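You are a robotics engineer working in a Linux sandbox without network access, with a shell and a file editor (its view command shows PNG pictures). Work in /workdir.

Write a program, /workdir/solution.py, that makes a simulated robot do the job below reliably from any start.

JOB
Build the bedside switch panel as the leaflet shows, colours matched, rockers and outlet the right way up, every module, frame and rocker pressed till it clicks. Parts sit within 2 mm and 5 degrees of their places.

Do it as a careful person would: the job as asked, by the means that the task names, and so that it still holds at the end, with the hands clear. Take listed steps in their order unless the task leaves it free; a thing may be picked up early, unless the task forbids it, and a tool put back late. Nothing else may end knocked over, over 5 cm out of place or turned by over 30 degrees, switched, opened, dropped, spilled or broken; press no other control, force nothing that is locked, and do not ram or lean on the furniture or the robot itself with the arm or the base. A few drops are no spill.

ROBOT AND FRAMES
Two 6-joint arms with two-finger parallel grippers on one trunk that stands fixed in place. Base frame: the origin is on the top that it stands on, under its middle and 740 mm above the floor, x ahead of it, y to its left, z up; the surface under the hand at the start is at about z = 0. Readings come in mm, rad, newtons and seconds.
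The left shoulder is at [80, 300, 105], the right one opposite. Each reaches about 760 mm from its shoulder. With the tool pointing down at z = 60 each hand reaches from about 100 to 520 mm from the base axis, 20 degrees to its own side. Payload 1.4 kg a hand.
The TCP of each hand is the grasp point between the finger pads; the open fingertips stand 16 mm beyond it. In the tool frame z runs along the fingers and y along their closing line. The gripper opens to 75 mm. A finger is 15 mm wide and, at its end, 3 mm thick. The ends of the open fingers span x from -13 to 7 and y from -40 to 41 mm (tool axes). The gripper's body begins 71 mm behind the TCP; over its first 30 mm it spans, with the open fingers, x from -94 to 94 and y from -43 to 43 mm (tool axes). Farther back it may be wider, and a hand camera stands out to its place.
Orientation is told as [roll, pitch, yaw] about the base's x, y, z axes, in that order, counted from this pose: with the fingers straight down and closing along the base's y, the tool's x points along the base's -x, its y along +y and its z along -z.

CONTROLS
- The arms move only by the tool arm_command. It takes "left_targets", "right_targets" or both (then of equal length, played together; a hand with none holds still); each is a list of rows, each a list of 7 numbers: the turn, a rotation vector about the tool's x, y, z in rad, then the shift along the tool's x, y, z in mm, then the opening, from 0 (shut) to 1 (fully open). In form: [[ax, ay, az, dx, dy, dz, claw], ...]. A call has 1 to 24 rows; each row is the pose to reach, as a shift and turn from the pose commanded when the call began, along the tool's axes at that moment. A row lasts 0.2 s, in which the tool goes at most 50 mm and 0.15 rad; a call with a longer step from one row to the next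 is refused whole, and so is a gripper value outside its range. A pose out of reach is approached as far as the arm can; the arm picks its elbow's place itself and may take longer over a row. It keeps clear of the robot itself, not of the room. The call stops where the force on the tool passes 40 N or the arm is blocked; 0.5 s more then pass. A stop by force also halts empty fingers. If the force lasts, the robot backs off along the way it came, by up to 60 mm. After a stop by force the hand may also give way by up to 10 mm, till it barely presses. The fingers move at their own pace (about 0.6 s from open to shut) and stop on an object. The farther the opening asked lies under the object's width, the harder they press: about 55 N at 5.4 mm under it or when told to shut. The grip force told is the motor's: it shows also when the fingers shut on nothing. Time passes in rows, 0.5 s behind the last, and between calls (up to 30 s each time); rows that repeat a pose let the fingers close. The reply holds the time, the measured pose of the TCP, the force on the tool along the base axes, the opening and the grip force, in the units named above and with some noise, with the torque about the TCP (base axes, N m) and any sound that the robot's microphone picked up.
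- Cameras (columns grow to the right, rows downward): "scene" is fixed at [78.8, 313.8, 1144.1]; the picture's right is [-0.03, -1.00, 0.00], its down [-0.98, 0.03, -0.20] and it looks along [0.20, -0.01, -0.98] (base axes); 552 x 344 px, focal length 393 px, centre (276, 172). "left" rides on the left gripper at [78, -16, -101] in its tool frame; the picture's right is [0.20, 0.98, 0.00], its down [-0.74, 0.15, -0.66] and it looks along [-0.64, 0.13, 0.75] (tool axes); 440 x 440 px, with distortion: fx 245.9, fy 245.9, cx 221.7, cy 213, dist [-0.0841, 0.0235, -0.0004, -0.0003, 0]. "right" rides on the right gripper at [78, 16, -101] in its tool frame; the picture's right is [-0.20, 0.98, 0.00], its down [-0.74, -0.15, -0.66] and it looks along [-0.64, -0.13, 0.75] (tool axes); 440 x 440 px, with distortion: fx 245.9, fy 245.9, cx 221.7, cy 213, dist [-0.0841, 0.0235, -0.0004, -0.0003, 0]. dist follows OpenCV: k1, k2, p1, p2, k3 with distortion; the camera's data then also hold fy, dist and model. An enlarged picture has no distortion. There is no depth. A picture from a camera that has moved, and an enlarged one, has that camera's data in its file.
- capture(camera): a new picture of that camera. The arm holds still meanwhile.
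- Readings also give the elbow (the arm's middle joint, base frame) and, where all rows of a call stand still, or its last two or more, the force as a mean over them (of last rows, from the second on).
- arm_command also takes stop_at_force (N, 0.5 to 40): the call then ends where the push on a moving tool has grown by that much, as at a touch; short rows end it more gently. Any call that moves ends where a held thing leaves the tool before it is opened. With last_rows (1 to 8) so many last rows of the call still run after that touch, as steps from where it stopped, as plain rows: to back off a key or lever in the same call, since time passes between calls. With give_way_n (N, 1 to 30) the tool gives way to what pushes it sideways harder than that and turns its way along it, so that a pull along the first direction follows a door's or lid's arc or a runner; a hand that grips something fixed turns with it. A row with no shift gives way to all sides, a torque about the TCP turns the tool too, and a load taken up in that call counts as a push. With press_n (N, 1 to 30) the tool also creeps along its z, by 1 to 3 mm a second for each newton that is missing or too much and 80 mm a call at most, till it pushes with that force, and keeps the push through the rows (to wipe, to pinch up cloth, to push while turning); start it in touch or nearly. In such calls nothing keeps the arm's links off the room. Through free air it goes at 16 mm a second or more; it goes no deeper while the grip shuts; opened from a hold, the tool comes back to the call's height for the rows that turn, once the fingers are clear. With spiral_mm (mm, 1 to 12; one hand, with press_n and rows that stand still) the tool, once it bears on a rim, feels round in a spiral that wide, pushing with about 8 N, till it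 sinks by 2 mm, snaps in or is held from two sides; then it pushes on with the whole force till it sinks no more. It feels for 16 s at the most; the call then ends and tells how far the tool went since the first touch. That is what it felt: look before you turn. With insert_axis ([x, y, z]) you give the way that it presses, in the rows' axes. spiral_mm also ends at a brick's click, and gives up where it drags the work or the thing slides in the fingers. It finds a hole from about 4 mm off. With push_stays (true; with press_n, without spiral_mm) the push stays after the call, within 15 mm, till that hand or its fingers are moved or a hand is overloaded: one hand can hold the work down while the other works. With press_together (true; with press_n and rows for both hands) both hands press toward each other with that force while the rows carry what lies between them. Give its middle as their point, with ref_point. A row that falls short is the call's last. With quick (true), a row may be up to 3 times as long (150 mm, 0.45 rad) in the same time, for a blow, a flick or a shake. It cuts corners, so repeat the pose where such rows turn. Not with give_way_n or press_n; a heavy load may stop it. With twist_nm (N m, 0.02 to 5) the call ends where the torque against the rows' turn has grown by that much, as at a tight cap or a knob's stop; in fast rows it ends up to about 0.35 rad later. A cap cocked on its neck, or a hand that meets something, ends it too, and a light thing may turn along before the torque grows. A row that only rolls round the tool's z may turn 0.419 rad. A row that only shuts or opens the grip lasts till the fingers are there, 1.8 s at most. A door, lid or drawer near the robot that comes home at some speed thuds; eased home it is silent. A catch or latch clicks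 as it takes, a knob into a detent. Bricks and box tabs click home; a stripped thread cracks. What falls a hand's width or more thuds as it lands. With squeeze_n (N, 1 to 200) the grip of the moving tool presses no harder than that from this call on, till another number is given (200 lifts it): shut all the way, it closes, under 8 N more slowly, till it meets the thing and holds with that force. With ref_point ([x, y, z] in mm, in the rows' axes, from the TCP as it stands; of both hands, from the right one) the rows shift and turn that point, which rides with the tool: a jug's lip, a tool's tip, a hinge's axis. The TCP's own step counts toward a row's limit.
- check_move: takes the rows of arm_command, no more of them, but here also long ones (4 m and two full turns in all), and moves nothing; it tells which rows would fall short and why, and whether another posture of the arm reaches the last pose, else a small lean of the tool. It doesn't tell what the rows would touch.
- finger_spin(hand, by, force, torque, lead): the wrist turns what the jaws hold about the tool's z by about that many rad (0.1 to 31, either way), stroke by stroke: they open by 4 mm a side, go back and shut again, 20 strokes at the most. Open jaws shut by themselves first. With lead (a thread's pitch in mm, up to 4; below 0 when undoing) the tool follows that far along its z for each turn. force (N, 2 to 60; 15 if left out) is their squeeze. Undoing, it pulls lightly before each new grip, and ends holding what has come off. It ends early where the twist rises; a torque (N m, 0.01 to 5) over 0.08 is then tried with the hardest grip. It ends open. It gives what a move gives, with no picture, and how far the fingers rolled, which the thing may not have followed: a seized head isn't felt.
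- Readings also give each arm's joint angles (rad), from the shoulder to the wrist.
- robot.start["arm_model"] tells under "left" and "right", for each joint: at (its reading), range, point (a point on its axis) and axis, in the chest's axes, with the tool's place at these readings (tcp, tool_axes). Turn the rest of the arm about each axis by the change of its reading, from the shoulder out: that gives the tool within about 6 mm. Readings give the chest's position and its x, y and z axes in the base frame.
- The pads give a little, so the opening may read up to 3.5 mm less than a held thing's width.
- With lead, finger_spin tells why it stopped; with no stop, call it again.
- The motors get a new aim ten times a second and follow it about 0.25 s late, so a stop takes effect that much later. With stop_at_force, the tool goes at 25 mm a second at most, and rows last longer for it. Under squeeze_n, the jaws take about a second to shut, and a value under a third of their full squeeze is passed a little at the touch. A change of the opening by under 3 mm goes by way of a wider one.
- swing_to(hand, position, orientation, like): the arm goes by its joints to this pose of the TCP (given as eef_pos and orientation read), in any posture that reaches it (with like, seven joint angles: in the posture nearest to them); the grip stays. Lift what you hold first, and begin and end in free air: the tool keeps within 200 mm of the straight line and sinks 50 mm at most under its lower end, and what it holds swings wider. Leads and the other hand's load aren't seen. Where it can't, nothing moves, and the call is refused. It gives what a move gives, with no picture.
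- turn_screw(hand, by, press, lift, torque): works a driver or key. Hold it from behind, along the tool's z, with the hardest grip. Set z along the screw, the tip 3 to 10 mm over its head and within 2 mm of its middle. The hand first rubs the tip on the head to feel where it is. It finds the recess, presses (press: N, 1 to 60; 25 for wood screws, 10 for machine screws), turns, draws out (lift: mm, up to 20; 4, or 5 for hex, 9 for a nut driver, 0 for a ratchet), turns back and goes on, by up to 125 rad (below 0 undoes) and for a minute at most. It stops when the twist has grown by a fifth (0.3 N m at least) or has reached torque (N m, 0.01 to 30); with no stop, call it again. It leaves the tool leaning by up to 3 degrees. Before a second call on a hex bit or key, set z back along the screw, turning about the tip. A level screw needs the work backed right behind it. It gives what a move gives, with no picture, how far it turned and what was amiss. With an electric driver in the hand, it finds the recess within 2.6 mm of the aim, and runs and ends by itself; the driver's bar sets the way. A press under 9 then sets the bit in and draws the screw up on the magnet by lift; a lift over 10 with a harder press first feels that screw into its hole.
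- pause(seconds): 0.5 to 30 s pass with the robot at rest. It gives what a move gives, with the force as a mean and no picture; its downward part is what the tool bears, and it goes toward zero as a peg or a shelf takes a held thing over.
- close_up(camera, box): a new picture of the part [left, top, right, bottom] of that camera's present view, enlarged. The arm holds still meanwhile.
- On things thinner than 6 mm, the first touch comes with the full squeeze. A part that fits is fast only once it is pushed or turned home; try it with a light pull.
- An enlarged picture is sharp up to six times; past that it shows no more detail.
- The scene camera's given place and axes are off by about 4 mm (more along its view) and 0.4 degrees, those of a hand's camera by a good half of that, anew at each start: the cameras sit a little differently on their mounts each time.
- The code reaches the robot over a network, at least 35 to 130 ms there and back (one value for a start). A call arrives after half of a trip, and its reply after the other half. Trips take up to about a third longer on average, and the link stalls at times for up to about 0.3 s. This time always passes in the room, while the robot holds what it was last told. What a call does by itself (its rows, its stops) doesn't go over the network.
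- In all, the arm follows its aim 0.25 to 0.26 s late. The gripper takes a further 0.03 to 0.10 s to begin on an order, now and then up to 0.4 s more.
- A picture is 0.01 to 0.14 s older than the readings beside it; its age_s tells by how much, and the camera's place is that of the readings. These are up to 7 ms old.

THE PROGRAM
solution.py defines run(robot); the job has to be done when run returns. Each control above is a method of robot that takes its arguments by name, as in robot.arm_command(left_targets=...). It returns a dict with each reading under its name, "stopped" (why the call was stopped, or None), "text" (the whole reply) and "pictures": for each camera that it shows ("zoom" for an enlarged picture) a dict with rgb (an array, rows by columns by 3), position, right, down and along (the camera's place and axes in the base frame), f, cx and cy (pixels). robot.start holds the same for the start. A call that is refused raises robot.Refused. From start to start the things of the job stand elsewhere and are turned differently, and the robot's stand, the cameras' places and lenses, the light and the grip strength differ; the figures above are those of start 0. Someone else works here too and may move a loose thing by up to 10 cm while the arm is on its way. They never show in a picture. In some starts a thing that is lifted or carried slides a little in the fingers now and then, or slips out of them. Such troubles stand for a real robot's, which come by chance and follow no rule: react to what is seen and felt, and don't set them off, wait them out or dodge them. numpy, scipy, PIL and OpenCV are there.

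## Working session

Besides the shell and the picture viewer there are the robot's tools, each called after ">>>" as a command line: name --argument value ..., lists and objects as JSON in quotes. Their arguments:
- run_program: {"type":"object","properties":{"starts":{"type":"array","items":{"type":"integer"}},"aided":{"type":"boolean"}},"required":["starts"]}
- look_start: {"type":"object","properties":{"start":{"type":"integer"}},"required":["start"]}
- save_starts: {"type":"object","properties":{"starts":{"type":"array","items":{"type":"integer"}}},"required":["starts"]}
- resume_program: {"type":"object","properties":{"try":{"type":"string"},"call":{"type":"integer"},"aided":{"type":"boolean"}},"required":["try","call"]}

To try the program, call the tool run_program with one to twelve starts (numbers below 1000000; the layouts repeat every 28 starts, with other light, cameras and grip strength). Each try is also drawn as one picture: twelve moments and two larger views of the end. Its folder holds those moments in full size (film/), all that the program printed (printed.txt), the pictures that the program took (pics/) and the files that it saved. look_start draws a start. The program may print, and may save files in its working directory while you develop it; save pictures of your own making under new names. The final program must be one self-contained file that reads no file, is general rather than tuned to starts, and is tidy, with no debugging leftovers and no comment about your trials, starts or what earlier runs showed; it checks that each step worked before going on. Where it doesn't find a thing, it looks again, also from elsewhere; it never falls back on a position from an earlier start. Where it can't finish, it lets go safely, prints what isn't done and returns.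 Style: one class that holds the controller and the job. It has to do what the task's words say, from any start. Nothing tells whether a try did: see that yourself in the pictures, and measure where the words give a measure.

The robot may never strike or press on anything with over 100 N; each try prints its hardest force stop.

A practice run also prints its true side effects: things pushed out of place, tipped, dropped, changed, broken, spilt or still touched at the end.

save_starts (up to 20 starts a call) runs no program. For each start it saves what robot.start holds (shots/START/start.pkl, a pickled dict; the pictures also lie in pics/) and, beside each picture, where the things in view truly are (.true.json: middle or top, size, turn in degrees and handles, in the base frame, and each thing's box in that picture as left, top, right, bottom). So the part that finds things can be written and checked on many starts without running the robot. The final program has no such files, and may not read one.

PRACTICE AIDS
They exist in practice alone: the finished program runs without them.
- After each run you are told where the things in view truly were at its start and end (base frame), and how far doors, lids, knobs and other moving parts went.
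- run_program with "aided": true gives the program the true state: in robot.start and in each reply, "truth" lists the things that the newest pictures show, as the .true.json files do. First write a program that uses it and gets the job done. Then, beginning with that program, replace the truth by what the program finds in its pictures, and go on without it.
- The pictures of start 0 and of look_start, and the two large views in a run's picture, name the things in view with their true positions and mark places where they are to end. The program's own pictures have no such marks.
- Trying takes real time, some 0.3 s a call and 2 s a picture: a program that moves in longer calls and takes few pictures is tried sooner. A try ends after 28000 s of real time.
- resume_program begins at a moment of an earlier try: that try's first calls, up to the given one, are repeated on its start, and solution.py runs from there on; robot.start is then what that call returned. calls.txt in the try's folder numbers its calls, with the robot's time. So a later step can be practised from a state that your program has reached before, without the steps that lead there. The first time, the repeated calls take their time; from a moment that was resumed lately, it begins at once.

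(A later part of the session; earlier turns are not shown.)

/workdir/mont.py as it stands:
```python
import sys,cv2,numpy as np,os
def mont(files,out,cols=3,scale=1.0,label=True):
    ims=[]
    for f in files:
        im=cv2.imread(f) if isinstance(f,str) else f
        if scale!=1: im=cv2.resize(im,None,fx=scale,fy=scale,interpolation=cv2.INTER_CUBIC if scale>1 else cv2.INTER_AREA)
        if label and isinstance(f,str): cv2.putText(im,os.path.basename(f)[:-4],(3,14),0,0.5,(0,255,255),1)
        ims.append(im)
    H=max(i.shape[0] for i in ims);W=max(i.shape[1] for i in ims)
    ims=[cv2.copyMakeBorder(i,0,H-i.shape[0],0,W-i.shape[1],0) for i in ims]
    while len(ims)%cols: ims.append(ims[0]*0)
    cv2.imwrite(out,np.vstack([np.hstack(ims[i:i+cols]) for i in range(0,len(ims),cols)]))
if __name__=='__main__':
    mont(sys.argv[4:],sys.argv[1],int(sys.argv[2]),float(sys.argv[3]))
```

```bash
cd /workdir && cat vis0.py && cat a2.py && cat a5.py && cat a9.py
```

```text
from lib0 import *
from types import SimpleNamespace as NS
from scipy.spatial import ConvexHull
def pose(R=None,p=(0,0,0)):
    T=np.eye(4); T[:3,3]=p
    if R is not None: T[:3,:3]=R
    return T
inv=np.linalg.inv
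def apply(T,P): return P@T[:3,:3].T+T[:3,3]
def nudge(T,d): return pose(expR(d[3:])@T[:3,:3],T[:3,3]+d[:3])
def gap(A,B): return np.r_[B[:3,3]-A[:3,3],logR(B[:3,:3]@A[:3,:3].T)]
COL={'wood':(150,100,58),'steel':(135,130,115),'base':(85,28,18),'cream':(195,180,135),'white':(200,185,155),'black':(28,22,16),
     'red':(175,45,32),'green':(62,120,55),'blue':(60,90,130),'yellow':(190,135,28),'grey':(92,88,76),'finger':(42,36,30)}
NAMES=list(COL); LOGC=np.log(np.array([COL[n] for n in NAMES])+8.)
def rect(x,y,w,h,a=0): return np.array([[-w,-h],[w,-h],[w,h],[-w,h]])/2@rz(a)[:2,:2].T+[x,y]
def prism(outline,z0,z1,colour,bevel=0.0):
    lo=np.c_[outline,np.full(len(outline),z0)]; hi=np.c_[outline,np.full(len(outline),z1 if z1>z0 else z0+0.05)]
    nxt=np.roll(np.arange(len(lo)),-1); side=hi[nxt]-hi
    n=np.c_[side[:,1],-side[:,0],0*side[:,0]]; n/=np.linalg.norm(n,axis=1,keepdims=True); up=np.array([0,0,1.])
    planes=np.r_[np.c_[n,-(n*hi).sum(1)],[[0,0,1,-hi[0,2]],[0,0,-1,z0]]]
    lines=list(zip(hi,hi[nxt],n+up))
    if z1>z0: lines+=list(zip(lo,lo[nxt],n-up))+list(zip(lo[nxt],hi[nxt],n+n[nxt]))
    return NS(planes=planes,lines=lines,colour=NAMES.index(colour),bevel=bevel)
def hull(points,colour):
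    return NS(planes=np.unique(ConvexHull(points).equations.round(5),axis=0),lines=[],colour=NAMES.index(colour),bevel=0)
def shape(solids,step=1.0):
    P,D,S,I=[],[],[],[]; k=0
    for si,s in enumerate(solids):
        for li,(a,b,out) in enumerate(s.lines):
            L=np.linalg.norm(b-a); t=np.arange(1.2,L-1.0,step)
            P.append(a+np.outer(t/L,b-a)); D.append(np.tile((b-a)/L,(len(t),1))); S.append(np.tile(-0.29*s.bevel*out,(len(t),1))); I.append(np.full(len(t),si*100+li))
    cat=lambda v:np.concatenate(v) if v else np.zeros((0,3))
    return NS(planes=np.concatenate([s.planes for s in solids]),counts=[len(s.planes) for s in solids],colours=[s.colour for s in solids],P=cat(P),D=cat(D),S=cat(S),I=cat(I))
def cast(scene,origin,dirs):
    planes=np.concatenate([m.planes@inv(T) for m,T in scene]); counts=np.concatenate([m.counts for m,T in scene]); colours=np.concatenate([m.colours for m,T in scene])
    first=np.r_[0,np.cumsum(counts)[:-1]]
    den=dirs@planes[:,:3].T; den[np.abs(den)<1e-9]=1e-9
    t=-(planes[:,:3]@origin+planes[:,3])/den
    tin=np.where(den<0,t,-np.inf); enter=np.maximum.reduceat(tin,first,axis=1)
    leave=np.minimum.reduceat(np.where(den>0,t,np.inf),first,axis=1)
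    enter=np.where((enter<leave)&(enter>0),enter,np.inf); k=enter.argmin(1); depth=enter[np.arange(len(k)),k]
    face=np.abs(tin-np.minimum(depth,1e9)[:,None]).argmin(1)
    return depth,np.where(np.isfinite(depth),colours[k],0),planes[face,:3]
def view(pic,T=None):
    if T is None: T=pose(np.array([pic['right'],pic['down'],pic['along']]).T,pic['position'])
    u,_,vt=np.linalg.svd(T[:3,:3]); T=pose(u@vt,T[:3,3])
    img=cv2.GaussianBlur(pic['rgb'].astype(np.float32),(0,0),0.7)
    return NS(T=T,f=pic['f'],c=np.array([pic['cx'],pic['cy']])-0.5,k=np.array(pic.get('dist',np.zeros(5)))[:2],img=img,rgb=pic['rgb'],size=np.array(img.shape[1::-1]))
def proj(v,P):
    X=(P-v.T[:3,3])@v.T[:3,:3]; x=X[...,:2]/np.maximum(X[...,2:],1); r2=np.minimum((x*x).sum(-1,keepdims=True),3)
    return x*(1+v.k[0]*r2+v.k[1]*r2*r2)*v.f+v.c
def sample(img,u):
    u=u.astype(np.float32); flat=u.reshape(u.shape[0],-1,2)
    return cv2.remap(img,flat[...,0],flat[...,1],cv2.INTER_LINEAR,borderMode=cv2.BORDER_REPLICATE).reshape(u.shape[:-1]+img.shape[2:])
def unit(a): return a/np.maximum(np.linalg.norm(a,axis=-1,keepdims=True),1e-9)
def visible_edges(v,m,T,others,limit):
    P=apply(T,m.P); u=proj(v,P); C=v.T[:3,3]
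    idx=np.flatnonzero(((u>4)&(u<v.size-5)).all(1))
    scene=[(m,T)]+others
    if len(idx)>3*limit: idx=idx[np.linspace(0,len(idx)-1,3*limit).astype(int)]
    dist=np.linalg.norm(P[idx]-C,axis=1)
    idx=idx[cast(scene,C,unit(P[idx]-C))[0]>dist-0.3]
    P=P[idx]; D=m.D[idx]@T[:3,:3].T; ray=unit(P-C); side=unit(np.cross(D,ray))
    da,ca,na=cast(scene,C,unit(P+0.4*side-C)); db,cb,nb=cast(scene,C,unit(P-0.4*side-C))
    with np.errstate(invalid='ignore'):
        real=(ca!=cb)|((na*nb).sum(1)<0.9)|(np.abs(da-db)>5)
    keep=np.flatnonzero(real&(np.abs((D*ray).sum(1))<0.95))
    if len(keep)>limit: keep=keep[np.linspace(0,len(keep)-1,limit).astype(int)]
    return idx[keep],side[keep],LOGC[ca[keep]]-LOGC[cb[keep]]
def profiles(v,u,n,contrast,reach):
    steps=np.arange(-reach-1,reach+1.01,0.5); t=np.c_[-n[:,1],n[:,0]]
    grid=u[:,None,None]+steps[None,:,None,None]*n[:,None,None]+np.array([-1.5,0,1.5])[None,None,:,None]*t[:,None,None]
    c=sample(v.img,grid).mean(2)
    level=cv2.blur(c,(13,1))+14
    g=(c[:,4:]-c[:,:-4])/level[:,2:-2]
    gi=g.mean(2); gc=g-gi[...,None]; ei=contrast.mean(1); ec=contrast-ei[:,None]
    nc=np.linalg.norm(ec,axis=1); hue=np.clip(nc/0.35,0,1)[:,None]
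    along=(gc*unit(ec)[:,None]).sum(2)
    wrong=(gi*np.sign(ei)[:,None]<0)&(np.abs(ei)>0.9)[:,None]
    strength=np.maximum(np.abs(gi)*np.where(wrong,0.15,1-0.6*hue)+2*hue*along,0)
    return strength
def fit(v,m,T0,cov,others=(),limit=500,draw=None,rounds=3,seed=0):
    others=list(others); T=T0.copy(); info0=inv(cov); spread=cov; rng=np.random.default_rng(seed)
    for stage in range(rounds):
        if stage!=1 or True: idx,side,contrast=visible_edges(v,m,T,others,limit)
        if len(idx)<15: return None
        P=apply(T,m.P[idx]+m.S[idx]); u=proj(v,P); tangent=unit(proj(v,P+0.2*m.D[idx]@T[:3,:3].T)-u)
        n=np.c_[-tangent[:,1],tangent[:,0]]; n*=np.sign(((proj(v,P+0.2*side)-u)*n).sum(1))[:,None]
        G=np.stack([((proj(v,P+0.1*e)-u)*n).sum(1)/0.1 for e in np.eye(3)],1)
        J=np.c_[G,np.cross(P-T[:3,3],G)]
        sig=np.sqrt(((J@spread)*J).sum(1)); reach=int(np.clip(2.5*np.percentile(sig,80)+3,5,60))
        E=profiles(v,u,n,contrast,reach); offs=np.arange(-reach,reach+.01,0.5)
        peak=np.zeros(E.shape,bool); peak[:,1:-1]=(E[:,1:-1]>E[:,:-2])&(E[:,1:-1]>=E[:,2:])
        sharp=np.maximum(E-0.5*cv2.blur(E,(17,1)),0)
        W=np.where(peak,sharp**2/(sharp**2+0.05**2)*(0.6+0.4*sharp/(sharp+0.25)),0)
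        top=np.argsort(-W,1)[:,:8].clip(1,len(offs)-2); row=np.arange(len(idx))[:,None]
        a,b,c=E[row,top-1],E[row,top],E[row,top+1]
        at=offs[top]+0.25*np.clip((a-c)/np.minimum(a-2*b+c,-1e-9),-2,2); w0=W[row,top]
        pull=gap(T,T0)
        if stage<rounds-1:
            starts=np.r_[np.zeros((1,6)),rng.multivariate_normal(np.zeros(6),spread,1500 if stage==0 else 300)]
            s0=max(1.2,0.3*np.median(sig))
            field=(w0[:,None,:]*np.exp(-0.5*((offs[None,:,None]-at[:,None,:])/s0)**2)).max(2)
            k=np.rint((J@starts.T+reach)*2).astype(int).clip(0,len(offs)-1)
            starts=starts[np.argsort(-field[row,k].sum(0))[:12 if stage==0 else 4]]
            sigmas=np.r_[np.geomspace(1.5*s0,0.8,8),0.8,0.8]
        else: starts=np.zeros((1,6)); sigmas=[1.2,1.0,0.8,0.8,0.8]
        best=None; share=min(1.0,40/len(idx))
        for d in starts:
            for s in sigmas:
                like=w0*np.exp(-0.5*((at-(J@d)[:,None])/s)**2); post=like/(like.sum(1,keepdims=True)+0.12)
                w=post.sum(1)*share/s**2; A=(J.T*w)@J
                d=np.linalg.solve(A+info0,J.T@((post*at).sum(1)*share/s**2)+info0@pull)
            score=like.max(1).mean()-0.004*(d-pull)@info0@(d-pull)
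            if best is None or score>best[0]: best=(score,d,A,like,post)
        score,d,A,like,post=best; T=nudge(T,d); spread=inv(info0+A*(0.02 if stage==0 else 0.3))
    res=(post*at).sum(1)/np.maximum(post.sum(1),1e-6)-J@d
    return NS(T=T,score=like.max(1).mean(),n=len(idx),info=A,u=u+n*(J@d)[:,None],normal=n,like=like.max(1),res=res,idx=idx,G=G,J=J)
def overlay(v,rs,scale=2):
    im=cv2.resize(v.rgb[...,::-1],None,fx=scale,fy=scale,interpolation=cv2.INTER_CUBIC)
    for r in rs:
        if r is None: continue
        for u,l in zip(r.u,r.like): cv2.circle(im,tuple(((u+.5)*scale-.5).round().astype(int)),1 if scale>1.5 else 0,(0,255,0) if l>0.4 else (0,0,255),-1)
    return im
GANGS=(-129,-43,43,129); TOP=52
def box_solids(L=173,Wd=44,hh=20.7,depth=28,base=16):
    holes=[(g+s*11.4,20) for g in GANGS[:2] for s in (-1,1)]+[(g,43.2) for g in GANGS[2:]]
    xs=[-L]+[x+s*w/2 for x,w in holes for s in (-1,1)]+[L]
    S=[prism(rect(0,s*(Wd+hh)/2,2*L,Wd-hh),base,TOP,'steel') for s in (-1,1)]
    S+=[prism(rect((a+b)/2,0,b-a,2*hh),base,TOP,'steel') for a,b in zip(xs[::2],xs[1::2])]
    S+=[prism(rect(x,0,w,2*hh),base,TOP-depth,'steel') for x,w in holes]
    S+=[prism(rect(x,-31.5,16,9),TOP,TOP,c) for (x,w),c in zip(holes,('red','green','blue','yellow','grey'))]
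    S+=[prism(rect(0,0,380,120),0,base,'base',1.5),prism(rect(0,-53,100,12),base,base,'cream')]
    return S
BOX=shape(box_solids())
def fingers(w):
    S=[]
    for s in (-1,1):
        S.append(hull([[x,s*(w/2+y),z] for x,y,z in [(5,-1,17),(-9,-1,17),(5,4,17),(-9,4,17),(22,-1,-50),(-60,-1,-60),(22,27,-50),(-60,27,-60)]],'finger'))
    S.append(hull([[x,y,z] for x in (-90,25) for y in (-70,70) for z in (-52,-95)],'finger'))
    return shape(S)
from dims import *
def builder(L,Wd,hh,depth,base,top,nw,bw,off,py,pw,ph,ly,lw,lh,bv,sv,bl,bwid):
    holes=[(g+s*off,nw) for g in GANGS[:2] for s in (-1,1)]+[(g,bw) for g in GANGS[2:]]
    xs=[-L]+[x+s*w/2 for x,w in holes for s in (-1,1)]+[L]
    S=[prism(rect(0,s*(Wd+hh)/2,2*L,Wd-hh),base,top,'steel',sv) for s in (-1,1)]
    S+=[prism(rect((a+b)/2,0,b-a,2*hh),base,top,'steel',sv) for a,b in zip(xs[::2],xs[1::2])]
    S+=[prism(rect(x,0,w,2*hh),base,top-depth,'steel') for x,w in holes]
    S+=[prism(rect(x,py,pw,ph),top,top,c) for (x,w),c in zip(holes,('red','green','blue','yellow','grey'))]
    S+=[prism(rect(0,0,bl,bwid),0,base,'base',bv),prism(rect(0,ly,lw,lh),base,base,'cream')]
    return S
if __name__=='__main__':
    par=dict(L=173,Wd=44,hh=20.7,depth=28,base=18,top=52,nw=20,bw=43.2,off=11.4,py=-31.5,pw=16,ph=9,ly=-53,lw=100,lh=12,bv=1.5,sv=0.3,bl=380,bwid=120)
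    obs=[]; meta=[]
    B=pose(rz(np.radians(-88)),[306,-7,0]); m=shape(builder(**par))
    for run,sel in (('006',lambda p:p[63:]),('005',lambda p:p[8:15])):
      L=pickle.load(open(f'runs/{run}_start27/log.pkl','rb'))
      for l in sel([l for l in L if l['kind']=='pic']):
        h=l['cam']; v=view(l['pic']); Tt=pose(rpy2R(l['r'][h+'_orientation']),l['r'][h+'_eef_pos'])
        c=Tt[:3,3]+[0,0,50]; r=B[:3,3]-c; K=np.eye(6); K[:3,3:]=-np.array([[0,-r[2],r[1]],[r[2],0,-r[0]],[-r[1],r[0],0]])
        cov=K@np.diag([4,4,4,.02,.02,.02])**2@K.T
        C=nudge(Tt,np.array([1,-1,0,.035,-.025,-.055] if h=='left' else [0,2,-2,-.025,-.015,0]))
        oth=[(fingers(l['r'][h+'_gripper_width']),Tt)]
        r=fit(v,m,Tt@inv(C)@B,cov,oth,rounds=4)
        if r.score>0.4: obs.append([v,r.T,oth]); meta.append(l)
    print(len(obs))
    refine(builder,par,list(par),obs,6,sig=(3,2,1.5,1.2,1))
    pickle.dump((par,[(l,o[1]) for l,o in zip(meta,obs)]),open('boxfit.pkl','wb'))
from dims import *
from mont import mont
OFF={'left':np.radians([-1.23,.425,-.094,-.344,2.763,-3.151]),'right':np.radians([1.103,.618,.552,-.999,-2.114,-.168])}
MO={'left':np.array([.18,-2.28,-1.83,-.0015,.01,.001]),'right':np.array([.16,1.6,-.2,-.002,-.004,0])}
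def calview(l):
    h=l['cam']; v=view(l['pic']); Tt=pose(rpy2R(l['r'][h+'_orientation']),l['r'][h+'_eef_pos'])
    p,R=fk(h,ik(h,Tt[:3,3],Tt[:3,:3])+OFF[h]); T=pose(R,p); v.T=T@nudge(inv(Tt)@v.T,MO[h])
    return v,[(fingers(l['r'][h+'_gripper_width']),T)]
def module(c,fw,fl,bw,bl,zb,zf,nw,nl,bv):
    return [prism(rect(0,0,bw,bl),0,zb,'black'),prism(rect(0,0,fw,fl),zb,zf,c,bv),prism(rect(0,0,nw,nl),zf,36,'white',bv)]
def outlet(fw,fl,bw,bl,zb,ax,ay,my,sx,sy,sa,sw,sl,bv):
    return [prism(rect(0,0,bw,bl),0,zb,'black'),prism(rect(0,0,fw,fl),zb,37,'cream',bv)]+[prism(rect(x,y,sw,sl,a),37,37,'black') for x,y,a in((ax,ay,0),(-ax,ay,0),(0,my,0),(sx,sy,sa/10),(-sx,sy,-sa/10))]
def rocker(c,w,l,pw,y0,y1,bv,z0):
    return [prism(rect(0,0,w,l),z0,10,'cream',bv),prism(rect(0,(y0+y1)/2,pw,y1-y0),10,10,c)]
def frame(o,i,bv):
    O=rect(0,0,o,o);I=rect(0,0,i,i)
    return [prism(np.array([O[k],O[(k+1)%4],I[(k+1)%4],I[k]]),0,12,'cream',bv) for k in range(4)]
if __name__=='__main__':
  T={}
  for t in json.load(open('shots/27/pics/000_scene.true.json'))['things'] if (json:=__import__('json')) else 0: T.setdefault(t['name'],[]).append(pose(rz(np.radians(t['yaw'])),[*t['centre'][:2],0]))
  pics=[l for r in ('005','007') for l in pickle.load(open(f'runs/{r}_start27/log.pkl','rb')) if l['kind']=='pic' and 'dist' not in l['pic']]
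  out=[]
  jobs=[('grey switch module',lambda **k:module('grey',**k),dict(fw=45,fl=45,bw=41.5,bl=40,zb=27,zf=33,nw=10,nl=24,bv=.6),'fl'),
   ('red switch module',lambda **k:module('red',**k),dict(fw=22,fl=45,bw=19,bl=40,zb=27,zf=33,nw=10,nl=24,bv=.6),'fl'),
   ('outlet module',outlet,dict(fw=45,fl=45,bw=41.5,bl=40,zb=27,ax=6.3,ay=11,my=-2,sx=7,sy=-13,sa=5.2,sw=2,sl=7,bv=.6),'fl'),
   ('master rocker',lambda **k:rocker('grey',**k),dict(w=45,l=44,pw=43,y0=0,y1=21,bv=.6,z0=0),'l'),
   ('do-not-disturb rocker',lambda **k:rocker('red',**k),dict(w=22,l=44,pw=20,y0=0,y1=21,bv=.6,z0=0),'l'),
   ('cover frame',frame,dict(o=84,i=46,bv=1),'o')]
  for name,b,par,fixed in jobs:
    m=shape(b(**par)); obs=[]
    for l in pics:
      v,oth=calview(l)
      for X in T[name]:
        u=proj(v,X[:3,3]+[0,0,15]); d=np.linalg.norm(X[:3,3]-v.T[:3,3])
        if (u<90).any() or (u>350).any() or v.f/d<2: continue
        r=fit(v,m,X,np.diag([2,2,2,.01,.01,.02])**2,oth,rounds=3)
        if r and r.score>0.25: obs.append([v,r.T,oth])
    print(name,len(obs))
    refine(b,par,[k for k in par if k not in (fixed,'bv')],obs,5,np.diag([1,1,1,.004,.004,.01])**2,sig=(5,4,2.5,1.5,1.2))
    m=shape(b(**par))
    for v,X,oth in obs[:3]: out.append(overlay(v,[fit(v,m,X,np.diag([.3,.3,.3,.004,.004,.004])**2,oth,rounds=1,limit=250)],1))
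  mont(out,'v/a.png',4,1)
from a5 import *
from scipy.optimize import least_squares
def rings(x,w,s):
    # rows: z, far x, inner recess, near x, thickness
    return [np.array([[a,s*(w/2+e),z],[b,s*(w/2+e),z],[b,s*(w/2+t),z],[a,s*(w/2+t),z]]) for z,a,e,b,t in x.reshape(-1,5)]
def fing(x,w):
    S=[]
    for s in (-1,1):
        rr=rings(x,w,s)
        for k,(u,v) in enumerate(zip(rr,rr[1:])):
            so=hull(np.r_[u,v],'finger'); so.lines=[(u[i],v[i],np.zeros(3)) for i in (0,2)]
            if k==0: so.lines+=[(u[0],u[1],np.zeros(3)),(u[1],u[2],np.zeros(3))]
            S.append(so)
    return S
def lines(x,w):
    o=[]
    for s in (-1,1):
        rr=rings(x,w,s)
        for k,(u,v) in enumerate(zip(rr,rr[1:])): o.append([(u[0],v[0]),(u[2],v[2]),(u[0],u[1]),(u[1],u[2])])
    return np.array(o)
x0=np.array([[14,-6,0,4.8,2.2],[6,-11.5,0,6.5,3.8],[-14,-25,.8,6.5,7.5],[-42,-44,2,8.5,18.]]).ravel(); x=x0.copy()
obs=[]
for l in pickle.load(open('runs/007_start27/log.pkl','rb')):
    if l['kind']=='pic' and (l['tag']=='fingers' and l['r']['right_gripper_width']>10):
        h=l['cam']; Tt=pose(rpy2R(l['r'][h+'_orientation']),l['r'][h+'_eef_pos']); v=view(l['pic']); v.T=inv(Tt)@v.T; obs.append((v,l['r'][h+'_gripper_width'],27*2+(h=='right')))
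for s in range(28):
    d=pickle.load(open(f'shots/{s}/start.pkl','rb'))
    for h in BASE:
        Tt=pose(rpy2R(d[h+'_orientation']),d[h+'_eef_pos']); v=view(d['pictures'][h]); v.T=inv(Tt)@v.T; obs.append((v,75,2*s+(h=='right')))
mo=np.zeros((56,3))
for it in range(6):
    data=[]; out=[]; sc=[]
    for v,w,g in obs:
        sol=fing(x,w); m=shape(sol); T=pose(None,mo[g])
        r=fit(v,m,T,np.diag([2,2,2,1e-4,1e-4,1e-4] if it<3 else [.5,.5,.5,1e-4,1e-4,1e-4])**2,[],rounds=3 if it<3 else 1,limit=300); sc.append(r.score); T=r.T
        idx,side,con=visible_edges(v,m,T,[],300); I=m.I[idx].astype(int); Ls=lines(x,w)[I//100,I%100]
        frac=np.linalg.norm(m.P[idx]-Ls[:,0],axis=1)/np.linalg.norm(Ls[:,1]-Ls[:,0],axis=1)
        P=apply(T,m.P[idx]); u=proj(v,P); t=unit(proj(v,P+0.2*m.D[idx])-u); nn=np.c_[-t[:,1],t[:,0]]; nn*=np.sign(((proj(v,P+0.2*side)-u)*nn).sum(1))[:,None]
        E=profiles(v,u,nn,con,12); offs=np.arange(-12,12.01,.5); s=[4,3,2,1.5,1,1][it]*(v.f/246)**.5
        peak=np.zeros(E.shape,bool); peak[:,1:-1]=(E[:,1:-1]>E[:,:-2])&(E[:,1:-1]>=E[:,2:])
        W=peak*E**2/(E**2+.2**2)*np.exp(-.5*(offs/s)**2); k=W.argmax(1).clip(1,len(offs)-2); row=np.arange(len(k))
        a,b,c=E[row,k-1],E[row,k],E[row,k+1]; res=offs[k]+0.25*np.clip((a-c)/np.minimum(a-2*b+c,-1e-9),-2,2)
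        data.append((v,w,g,I,frac,u+nn*res[:,None],nn,W[row,k]*(6 if v.f>300 else 1)))
        if len(out)<6: out.append(overlay(v,[r],1.4)[:450])
    def R(x,mo,d):
        v,w,g,I,frac,u,nn,W=d; Ls=lines(x,w)[I//100,I%100]
        return ((proj(v,Ls[:,0]+frac[:,None]*(Ls[:,1]-Ls[:,0])+mo[g])-u)*nn).sum(1)*np.sqrt(W)
    for gn in range(2):
        n=len(x); A=np.zeros((n+168,n+168)); b=np.zeros(n+168)
        pri=np.tile([3,3,1,3,2.],4); pri[2]=pri[7]=.01; pri[15]=.01
        A[range(n),range(n)]+=1/pri**2*3; b[:n]+=(x0-x)/pri**2*3; A[range(n,n+168),range(n,n+168)]+=3/1.5**2; b[n:]-=3*mo.ravel()/1.5**2
        for d in data:
            r0=R(x,mo,d); J=[(R(x+.01*e,mo,d)-r0)/.01 for e in np.eye(n)]+[(R(x,mo+.01*e,d)-r0)/.01 for e in np.eye(3)]; J=np.array(J).T
            ii=np.r_[np.arange(n),n+3*d[2]+np.arange(3)]; A[np.ix_(ii,ii)]+=J.T@J; b[ii]-=J.T@r0
        dx=np.linalg.solve(A,b); x+=dx[:n]; mo+=dx[n:].reshape(-1,3)
    print(it,np.mean(sc),np.min(sc),mo.mean(0),mo.std(0),mo[54:].ravel())
print(x.reshape(-1,5).round(2).tolist()); mont(out,'v/a.png',3,1)
```

View /workdir/start0/pics/000_scene.png

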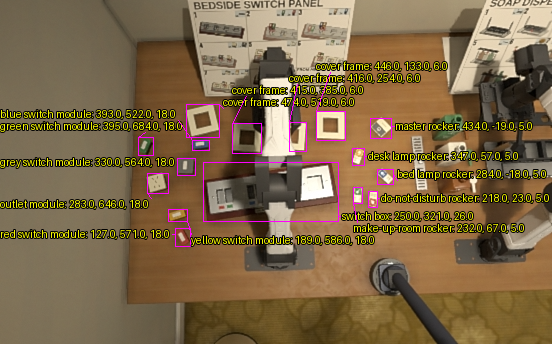

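```bash
cd /workdir && cat e3.py && cat a10.py && cat dims.py && python3 - <<'E'
import json,pickle
for s in range(28):
    t=json.load(open(f'shots/{s}/pics/000_scene.true.json'))['things']
    print(s,' '.join(f"{x['name'].split()[0][:4]}{'R' if 'rocker' in x['name'] else ''}({x['centre'][0]:.0f},{x['centre'][1]:.0f},{x['yaw']:.0f})" for x in t if any(k in x['name'] for k in('module','rocker','frame','box'))))
E
```

```text
def run(robot):
    d=Dev(robot)
    T={t['name']:t for t in robot.start['truth']}
    def look(h,c,back,z,pitch,yaw,boxes,claw=1):
        p=np.array([c[0],c[1],z])-rz(yaw)@[back,0,0]
        d.joint(h,p,rz(yaw)@ry(pitch)@R0,hold=3,claw=claw)
        pic=pickle.loads(pickle.dumps(robot.start['pictures'][h])); p,R=d.pose(h); p0=np.array(robot.start[h+'_eef_pos']); Q=R@rpy2R(robot.start[h+'_orientation']).T
        pic['position']=p+Q@(pic['position']-p0)
        for k in ('right','down','along'): pic[k]=Q@pic[k]
        for n,w in boxes:
            P=T[n]['centre'] if isinstance(n,str) else n
            u=project(pic,np.array(P,float))[0]; u=np.clip(u,w,440-w)
            d.pic(h,[u[0]-w,u[1]-w,u[0]+w,u[1]+w],tag=n)
    h='right'; d.swing(h,[400,-300,125],R0)
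    for n,yaws in (('master rocker',(0.2,1.6)),('do-not-disturb rocker',(0.1,1.3)),('desk lamp rocker',(0.9,)),('bed lamp rocker',(0.5,1.5)),('make-up-room rocker',(0.5,))):
        for i,y in enumerate(yaws): look(h,T[n]['centre'],0 if i else -10,45 if i else 60,-0.1*i,y,[(n,80)])
    d.line(h,d.cmd[h][0]+[0,0,50])
    for y in (0,0.8,1.6): look(h,[437,-162],15,65,-0.1,y,[([437,-162,6],130)])
    look(h,[440,-130],0,140,-0.5,0.3,[])
    for c in (1,0.6,0.25,0):
        d.line(h,d.cmd[h][0],hold=5,claw=c); d.pic(h,[100,130,340,370],tag='fingers')
    d.pic(h,[175,140,265,230],tag='fingers')
    look(h,[400,-280],0,130,0,0,[])
    h='left'; d.swing(h,[400,300,125],R0)
    for n,yaws in (('outlet module',(-0.9,-0.1)),('grey switch module',(0.2,-1.2)),('red switch module',(-0.3,-1.3,0.6))):
        for i,y in enumerate(yaws): look(h,T[n]['centre'],25,85,-0.3 if i==1 else -0.1,y,[(n,80)])
    d.save()
exec(open('a3.py').read().split("for mode in")[0])
MT={'left':np.array([.92,-1.74,-1.9]),'right':np.array([1,1.93,-1.07])}
mid=np.array([0,.3,0,-.3,0,0])
def feats(d,mode):
    F=[np.eye(6)*.04]
    if 'comp' in mode: F.append(np.diag(d.tau*[0,.004,.008,.02,.02,0]))
    if 'slope' in mode: F.append(np.diag(d.q-mid)*.015)
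    if 'sin2' in mode: F+= [np.diag(np.sin(2*d.q))*.005,np.diag(np.cos(2*d.q))*.005]
    if 'back' in mode: F.append(np.diag(d.dir)*.002)
    return np.hstack(F)
for h in ('left','right'):
  Dh=[d for d in D if d.h==h]
  for mode in ('','comp','slope','back','back comp','back slope','back slope comp','back slope sin2 comp'):
    A=[];b=[]
    for d in Dh:
        o,ax,_=axes(h,d.q); p,R=fk(h,d.q); Tt=pose(R,p); B=pose(rz(np.radians(-88)),[306,-7,0])
        M=d.mount.copy(); M[:3,3]+=MT[h]; Tm=B@d.cam@inv(M)
        J=np.r_[np.cross(ax,p-o).T,ax.T]
        camp=(Tt@M)[:3,3]
        Jm=np.r_[np.cross(R.T,p-camp).T,R]*.004
        Jb=np.zeros((6,5)); Jb[:3,:3]=np.diag([.4,.4,1]); Jb[:,3]=np.r_[np.cross([0,0,1],p-B[:3,3]),0,0,1]*.006; Jb[:3,4]=-(camp-B[:3,3])*.01
        Js=np.r_[R,np.zeros((3,3))]*.5
        A.append(np.c_[Jb,Jm,Js,J@feats(d,mode)]); b.append(gap(Tt,Tm))
    A=np.array(A);b=np.array(b); w=1/np.array([.5,.5,.6,.003,.003,.003]); e=[]
    def sol(m):
        a=(A[m]*w[:,None]).reshape(-1,A.shape[2]); return np.linalg.solve(a.T@a+np.eye(A.shape[2]),a.T@(b[m]*w).ravel())
    for i in range(len(Dh)): e.append(b[i]-A[i]@sol(np.arange(len(Dh))!=i))
    x=sol(np.ones(len(Dh),bool))
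    print(h,'%-22s'%mode,'LOO mad',(1.48*np.median(np.abs(e),0)*[1,1,1,57.3,57.3,57.3]).round(2),'scale',round(x[4]*.01,4),'z',x[2].round(2), (x[17:23]*.015).round(4) if mode=='back slope' else '')
from vis0 import *
def points(solids,I,frac):
    out=np.zeros((len(I),3))
    for k in np.unique(I):
        s=solids[int(k)//100]; a,b,o=s.lines[int(k)%100]; m=I==k
        out[m]=a+frac[m,None]*(b-a)-0.29*s.bevel*o
    return out
def refine(builder,par,free,obs,iters=4,cov=None,sig=(3,2,1.2,1.0)):
    """obs: list of [view,T,others]"""
    cov=np.diag([1,1,1,.006,.006,.006])**2 if cov is None else cov
    for it in range(iters):
        sol=builder(**par); m=shape(sol); n=len(free); Hs=np.eye(n)*1.0; g=np.zeros(n); sc=[]
        for o in obs:
            v,T,others=o; r=fit(v,m,T,cov,others,limit=900,rounds=2)
            if r is None: continue
            o[1]=T=r.T; sc.append(r.score)
            idx,side,con=visible_edges(v,m,T,others,900); I=m.I[idx]
            frac=np.array([np.linalg.norm(p-sol[int(k)//100].lines[int(k)%100][0])/np.linalg.norm(np.subtract(*sol[int(k)//100].lines[int(k)%100][:2])) for p,k in zip(m.P[idx],I)])
            Q=points(sol,I,frac); P=apply(T,Q); u=proj(v,P); t=unit(proj(v,P+0.2*m.D[idx]@T[:3,:3].T)-u); nn=np.c_[-t[:,1],t[:,0]]
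            nn*=np.sign(((proj(v,P+0.2*side)-u)*nn).sum(1))[:,None]
            G=np.stack([((proj(v,P+0.1*e)-u)*nn).sum(1)/0.1 for e in np.eye(3)],1); J=np.c_[G,np.cross(P-T[:3,3],G)]
            K=np.stack([((points(builder(**{**par,k:par[k]+0.01}),I,frac)-Q)@T[:3,:3].T*G).sum(1)/0.01 for k in free],1)
            E=profiles(v,u,nn,con,10); offs=np.arange(-10,10.01,.5); s=sig[min(it,len(sig)-1)]
            peak=np.zeros(E.shape,bool); peak[:,1:-1]=(E[:,1:-1]>E[:,:-2])&(E[:,1:-1]>=E[:,2:])
            W=peak*E**2/(E**2+.08**2)*np.exp(-.5*(offs/s)**2); k=W.argmax(1).clip(1,len(offs)-2); row=np.arange(len(k))
            a,b,c=E[row,k-1],E[row,k],E[row,k+1]; res=offs[k]+0.25*np.clip((a-c)/np.minimum(a-2*b+c,-1e-9),-2,2); w=W[row,k]; w=w/(w+.2)
            A=(J.T*w)@J+inv(cov)*.01; Bm=(J.T*w)@K
            Hs+=(K.T*w)@K-Bm.T@np.linalg.solve(A,Bm); g+=(K.T*w)@res-Bm.T@np.linalg.solve(A,(J.T*w)@res)
        d=np.linalg.solve(Hs,g)
        for k,x in zip(free,d): par[k]+=x
        print('score %.3f'%np.mean(sc),{k:round(float(par[k]),2) for k in free},flush=True)
    print('sd',dict(zip(free,np.sqrt(np.diag(inv(Hs))).round(2).tolist())))
    return par
0 swit(250,321,-84) red(127,571,118) do-nR(218,23,79) gree(395,684,-112) makeR(232,67,-98) blue(393,522,-175) bedR(284,-18,-47) yell(189,586,16) deskR(347,57,-114) grey(330,564,-94) mastR(434,-19,40) outl(283,646,104) cove(474,519,102) cove(415,385,-95) cove(416,254,-97) cove(446,133,-93)
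1 swit(264,301,-97) red(151,559,-63) do-nR(370,-44,82) gree(492,687,-136) makeR(114,111,-76) blue(496,612,51) bedR(228,17,-3) yell(214,563,10) deskR(295,54,62) grey(368,558,-102) mastR(434,27,-155) outl(329,668,-37) cove(455,493,1) cove(462,381,-99) cove(452,263,-79) cove(416,148,-99)
2 swit(314,313,-88) red(140,528,107) do-nR(276,-4,-20) gree(554,646,-45) makeR(193,141,-174) blue(483,558,93) bedR(207,20,31) yell(233,637,-20) deskR(316,66,116) grey(323,580,69) mastR(383,45,-105) outl(407,653,-2) cove(478,473,89) cove(437,368,-90) cove(454,257,71) cove(444,134,-85)
3 swit(252,421,-84) red(252,679,96) do-nR(391,116,-10) gree(493,748,-116) makeR(218,171,-29) bedR(172,26,85) yell(114,668,40) deskR(329,148,-91) mastR(478,84,-45) outl(330,762,173) cove(453,573,-86) cove(474,455,-87) cove(444,348,7) cove(445,234,-80)
4 swit(287,304,-90) red(288,566,-1) do-nR(446,58,-109) gree(349,661,51) makeR(155,99,40) blue(481,594,-172) bedR(180,-46,-104) yell(87,539,61) deskR(374,22,171) grey(347,582,-95) mastR(515,31,-110) cove(437,482,-90) cove(440,365,-98) cove(445,254,-94) cove(457,142,-86)
5 swit(278,326,-89) red(217,582,53) do-nR(344,-33,-79) gree(580,633,74) makeR(148,75,15) blue(447,587,133) bedR(207,-53,-123) yell(225,684,111) deskR(276,18,-127) grey(371,595,-74) mastR(477,14,-83) outl(329,671,-107) cove(427,481,-83) cove(437,368,-90) cove(431,250,20) cove(476,122,-97)
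6 swit(223,105,-101) red(227,352,94) do-nR(205,-246,-164) gree(373,394,-105) makeR(113,-158,-79) blue(468,450,-87) bedR(149,-203,92) deskR(354,-160,-172) grey(311,361,-90) mastR(425,-169,39) outl(355,460,56) cove(456,301,-55) cove(475,176,-86) cove(404,64,169) cove(432,-57,-96)
7 swit(278,320,-88) red(260,591,-112) do-nR(399,-28,61) gree(547,676,88) makeR(153,140,-86) blue(479,569,77) bedR(322,-29,-86) yell(145,605,-106) deskR(375,97,-86) grey(412,580,-85) mastR(496,44,9) outl(340,662,165) cove(465,487,-103) cove(432,363,173) cove(461,250,-90) cove(459,146,-1)
8 swit(286,13,-91) red(159,169,8) do-nR(447,-261,79) gree(420,378,-173) makeR(87,-79,128) blue(461,271,-93) yell(178,258,-69) deskR(237,-271,-82) grey(341,256,-145) mastR(431,-325,81) outl(316,371,-115) cove(437,187,-83) cove(458,72,175) cove(455,-34,-85) cove(457,-187,-2)
9 swit(282,317,-99) red(161,568,-82) do-nR(335,-23,136) gree(416,680,-63) makeR(247,37,-11) blue(518,597,-97) bedR(170,47,5) yell(136,633,-69) deskR(317,69,33) grey(323,563,-173) mastR(452,20,-70) outl(287,630,-6) cove(441,491,-89) cove(434,380,-90) cove(433,246,-86) cove(436,144,-90)
10 swit(269,117,-89) do-nR(328,-230,80) gree(471,422,-163) makeR(210,-121,110) blue(407,380,-87) bedR(226,-226,-72) yell(188,457,-111) deskR(281,-166,-160) grey(325,365,-107) mastR(452,-190,-110) outl(366,454,-91) cove(422,292,-85) cove(399,166,-97) cove(457,50,-90) cove(439,-72,-86)
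11 swit(294,302,-90) red(82,455,169) do-nR(221,-62,9) gree(347,584,-15) makeR(171,101,126) blue(483,569,-28) bedR(288,-4,152) yell(293,566,6) deskR(242,67,-128) grey(206,584,29) mastR(423,-27,-114) outl(343,679,-95) cove(480,479,-90) cove(434,377,-88) cove(450,243,94) cove(443,131,-86)
12 swit(297,110,-90) red(189,397,87) do-nR(368,-244,-72) gree(455,450,-105) makeR(121,-71,-129) blue(478,361,95) bedR(243,-169,22) yell(100,474,-8) deskR(312,-167,115) grey(328,383,-95) mastR(465,-173,-74) outl(335,451,-90) cove(451,281,-75) cove(460,163,-96) cove(437,53,-90) cove(450,-63,61)
13 swit(285,119,-92) red(235,358,33) do-nR(381,-266,113) gree(441,461,-73) makeR(297,-189,-53) blue(455,363,62) yell(66,477,128) deskR(355,-153,-166) grey(355,402,-83) mastR(554,-148,111) outl(285,473,81) cove(425,279,-98) cove(437,168,-90) cove(440,53,116) cove(437,-62,-90)
14 swit(301,61,-92) red(166,225,66) do-nR(379,-290,48) gree(403,426,52) makeR(149,-99,171) blue(480,335,-89) yell(266,319,-89) deskR(287,-269,139) grey(342,304,-87) mastR(479,-270,-96) outl(326,383,44) cove(450,238,-77) cove(476,111,-92) cove(479,0,-84) cove(454,-109,-81)
15 swit(275,314,-98) gree(432,669,-159) blue(440,609,-105) yell(173,668,-31) deskR(277,57,-19) cove(435,499,-89) cove(432,378,-94) cove(417,261,-89) cove(426,145,-88)
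16 swit(284,303,-87) red(174,541,35) do-nR(310,-56,13) gree(506,638,-31) makeR(260,65,91) blue(432,585,-85) bedR(161,-13,-162) yell(281,643,-2) deskR(358,76,-105) grey(331,571,119) mastR(446,22,-71) outl(363,665,7) cove(445,488,-92) cove(457,356,-96) cove(459,237,-80) cove(472,127,-178)
17 swit(247,-8,-109) red(248,263,-65) do-nR(376,-326,-163) gree(371,315,136) makeR(227,-260,163) blue(392,240,171) bedR(301,-324,85) yell(305,364,-166) deskR(366,-248,-17) grey(336,248,-81) mastR(468,-266,-9) outl(226,342,-84) cove(469,174,173) cove(426,67,-90) cove(457,-45,-96) cove(462,-161,-82)
18 swit(279,302,-89) red(160,494,88) do-nR(442,-26,-35) gree(457,654,-121) makeR(127,164,-93) blue(364,570,98) bedR(232,-55,101) yell(148,619,-64) deskR(318,25,100) grey(237,587,91) mastR(553,37,-65) outl(321,649,128) cove(452,474,-101) cove(434,356,-93) cove(418,245,-80) cove(424,123,-81)
19 swit(297,16,-88) red(203,272,-112) do-nR(355,-324,-40) gree(398,286,25) blue(504,292,131) bedR(263,-275,-97) yell(263,355,56) deskR(386,-255,-26) grey(317,283,-55) mastR(495,-297,-59) outl(355,384,-122) cove(446,181,22) cove(424,67,-90) cove(454,-43,-74) cove(455,-153,-91)
20 swit(270,93,-93) red(240,329,-115) do-nR(373,-268,-149) gree(291,389,-78) makeR(123,-5,77) blue(575,361,0) bedR(85,-177,-163) deskR(283,-178,-31) grey(354,348,-94) mastR(477,-178,-91) outl(430,411,-119) cove(437,282,-90) cove(436,180,-90) cove(430,61,-101) cove(412,-63,-92)
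21 swit(259,312,-82) red(105,504,65) do-nR(382,-18,-117) gree(393,686,-172) makeR(161,80,75) blue(422,590,78) bedR(251,-36,59) yell(177,571,-134) deskR(277,74,-51) grey(337,555,-90) mastR(467,17,-55) outl(270,579,-113) cove(435,488,145) cove(449,367,-96) cove(464,256,-83) cove(475,133,-91)
22 swit(290,10,-90) red(139,186,-176) do-nR(305,-316,145) gree(574,297,115) makeR(271,-229,165) blue(353,253,-94) bedR(234,-338,145) yell(145,326,-55) deskR(383,-221,4) grey(397,164,-94) mastR(446,-281,143) outl(468,386,152) cove(481,198,-93) cove(458,64,113) cove(423,-59,-93) cove(457,-168,-96)
23 swit(296,325,-90) red(168,480,101) do-nR(189,55,-14) gree(471,653,-116) makeR(276,60,-29) blue(418,593,-102) bedR(256,-31,57) yell(122,614,32) deskR(364,57,10) grey(299,573,97) mastR(532,16,94) outl(318,659,37) cove(432,498,-86) cove(423,360,0) cove(432,250,-77) cove(436,99,-89)
24 swit(312,299,-91) red(202,559,-103) do-nR(323,-2,75) gree(556,609,168) makeR(206,17,-128) blue(385,615,-61) bedR(194,77,-127) yell(80,625,56) deskR(332,63,-169) grey(304,592,-26) mastR(451,2,-74) outl(323,685,87) cove(464,484,-125) cove(458,355,-86) cove(437,253,-90) cove(462,130,-97)
25 swit(254,320,-75) red(85,441,-4) do-nR(251,-7,176) gree(527,674,-84) makeR(116,163,1) blue(498,575,-104) bedR(137,55,110) yell(209,628,48) deskR(283,80,-75) grey(307,586,165) mastR(381,1,-99) outl(431,636,-19) cove(468,483,98) cove(437,364,-101) cove(450,250,-79) cove(440,137,169)
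26 swit(275,103,-92) red(245,337,-72) do-nR(328,-221,-173) gree(557,350,166) makeR(98,-25,4) blue(450,377,-114) bedR(103,-162,24) yell(202,448,-123) deskR(245,-142,24) grey(277,400,-105) mastR(396,-227,16) outl(303,482,-81) cove(472,289,-162) cove(411,160,-6) cove(437,39,-87) cove(434,-77,-76)
27 swit(306,-7,-88) red(222,266,-107) do-nR(341,-352,96) gree(518,337,-68) makeR(182,-310,-98) blue(446,266,137) bedR(174,-236,120) yell(220,335,-145) deskR(312,-250,-127) grey(365,244,101) mastR(434,-263,11) outl(400,344,169) cove(483,170,176) cove(437,68,-90) cove(479,-44,-162) cove(437,-162,-90)
```

```bash
cd /workdir && ls runs runs/007_start27 v pics | head -80; cat shots/27/pics/000_scene.true.json | head -c 1500
```

```text
pics:

runs:
003_start1
004_start27
005_start27
006_start27
007_start27

runs/007_start27:
calls.txt
film
film.png
log.pkl
pics
printed.txt
solution.py

v:
a.png
b.png
m0.png
m1.png
m2.png
{"time_s": 0.0, "things": [{"name": "switch box", "centre": [306.0, -7.0, 26.0], "size": [380.0, 120.0, 52.0], "yaw": -88.0, "tilt": 0, "foot_top_z": [0.0, 52.0], "box": [201, 150, 379, 223]}, {"name": "red switch module", "centre": [222.0, 266.0, 18.0], "size": [22.0, 45.0, 36.0], "yaw": -107.0, "tilt": 0, "foot_top_z": [0.0, 36.0], "box": [157, 222, 174, 245]}, {"name": "do-not-disturb rocker", "centre": [341.0, -352.0, 5.0], "size": [22.0, 44.0, 10.0], "yaw": 96.0, "tilt": 0, "foot_top_z": [0.0, 10.0], "box": [433, 149, 448, 169]}, {"name": "green switch module", "centre": [518.0, 337.0, 18.0], "size": [22.0, 45.0, 36.0], "yaw": -68.0, "tilt": 0, "foot_top_z": [0.0, 36.0]}, {"name": "make-up-room rocker", "centre": [182.0, -310.0, 5.0], "size": [22.0, 44.0, 10.0], "yaw": -98.0, "tilt": 0, "foot_top_z": [0.0, 10.0], "box": [428, 220, 439, 242]}, {"name": "blue switch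 module", "centre": [446.0, 266.0, 18.0], "size": [22.0, 45.0, 36.0], "yaw": 137.0, "tilt": 0, "foot_top_z": [0.0, 36.0], "box": [162, 128, 174, 145]}, {"name": "bed lamp rocker", "centre": [174.0, -236.0, 5.0], "size": [22.0, 44.0, 10.0], "yaw": 120.0, "tilt": 0, "foot_top_z": [0.0, 10.0], "box": [389, 226, 410, 249]}, {"name": "yellow switch module", "centre": [220.0, 335.0, 18.0], "size": [22.0, 45.0, 36.0], "yaw": -145.0, "tilt": 0, "foot_top_z": [0.0, 36.0], "box": [130, 227, 146, 247]}, {"name": "desk lamp rocker", "centre": [312.0, -250.0, 5.0], "size": [22.0, 44.0, 10.0], "yaw": -127.0, "tilt": 0, "foot_
```

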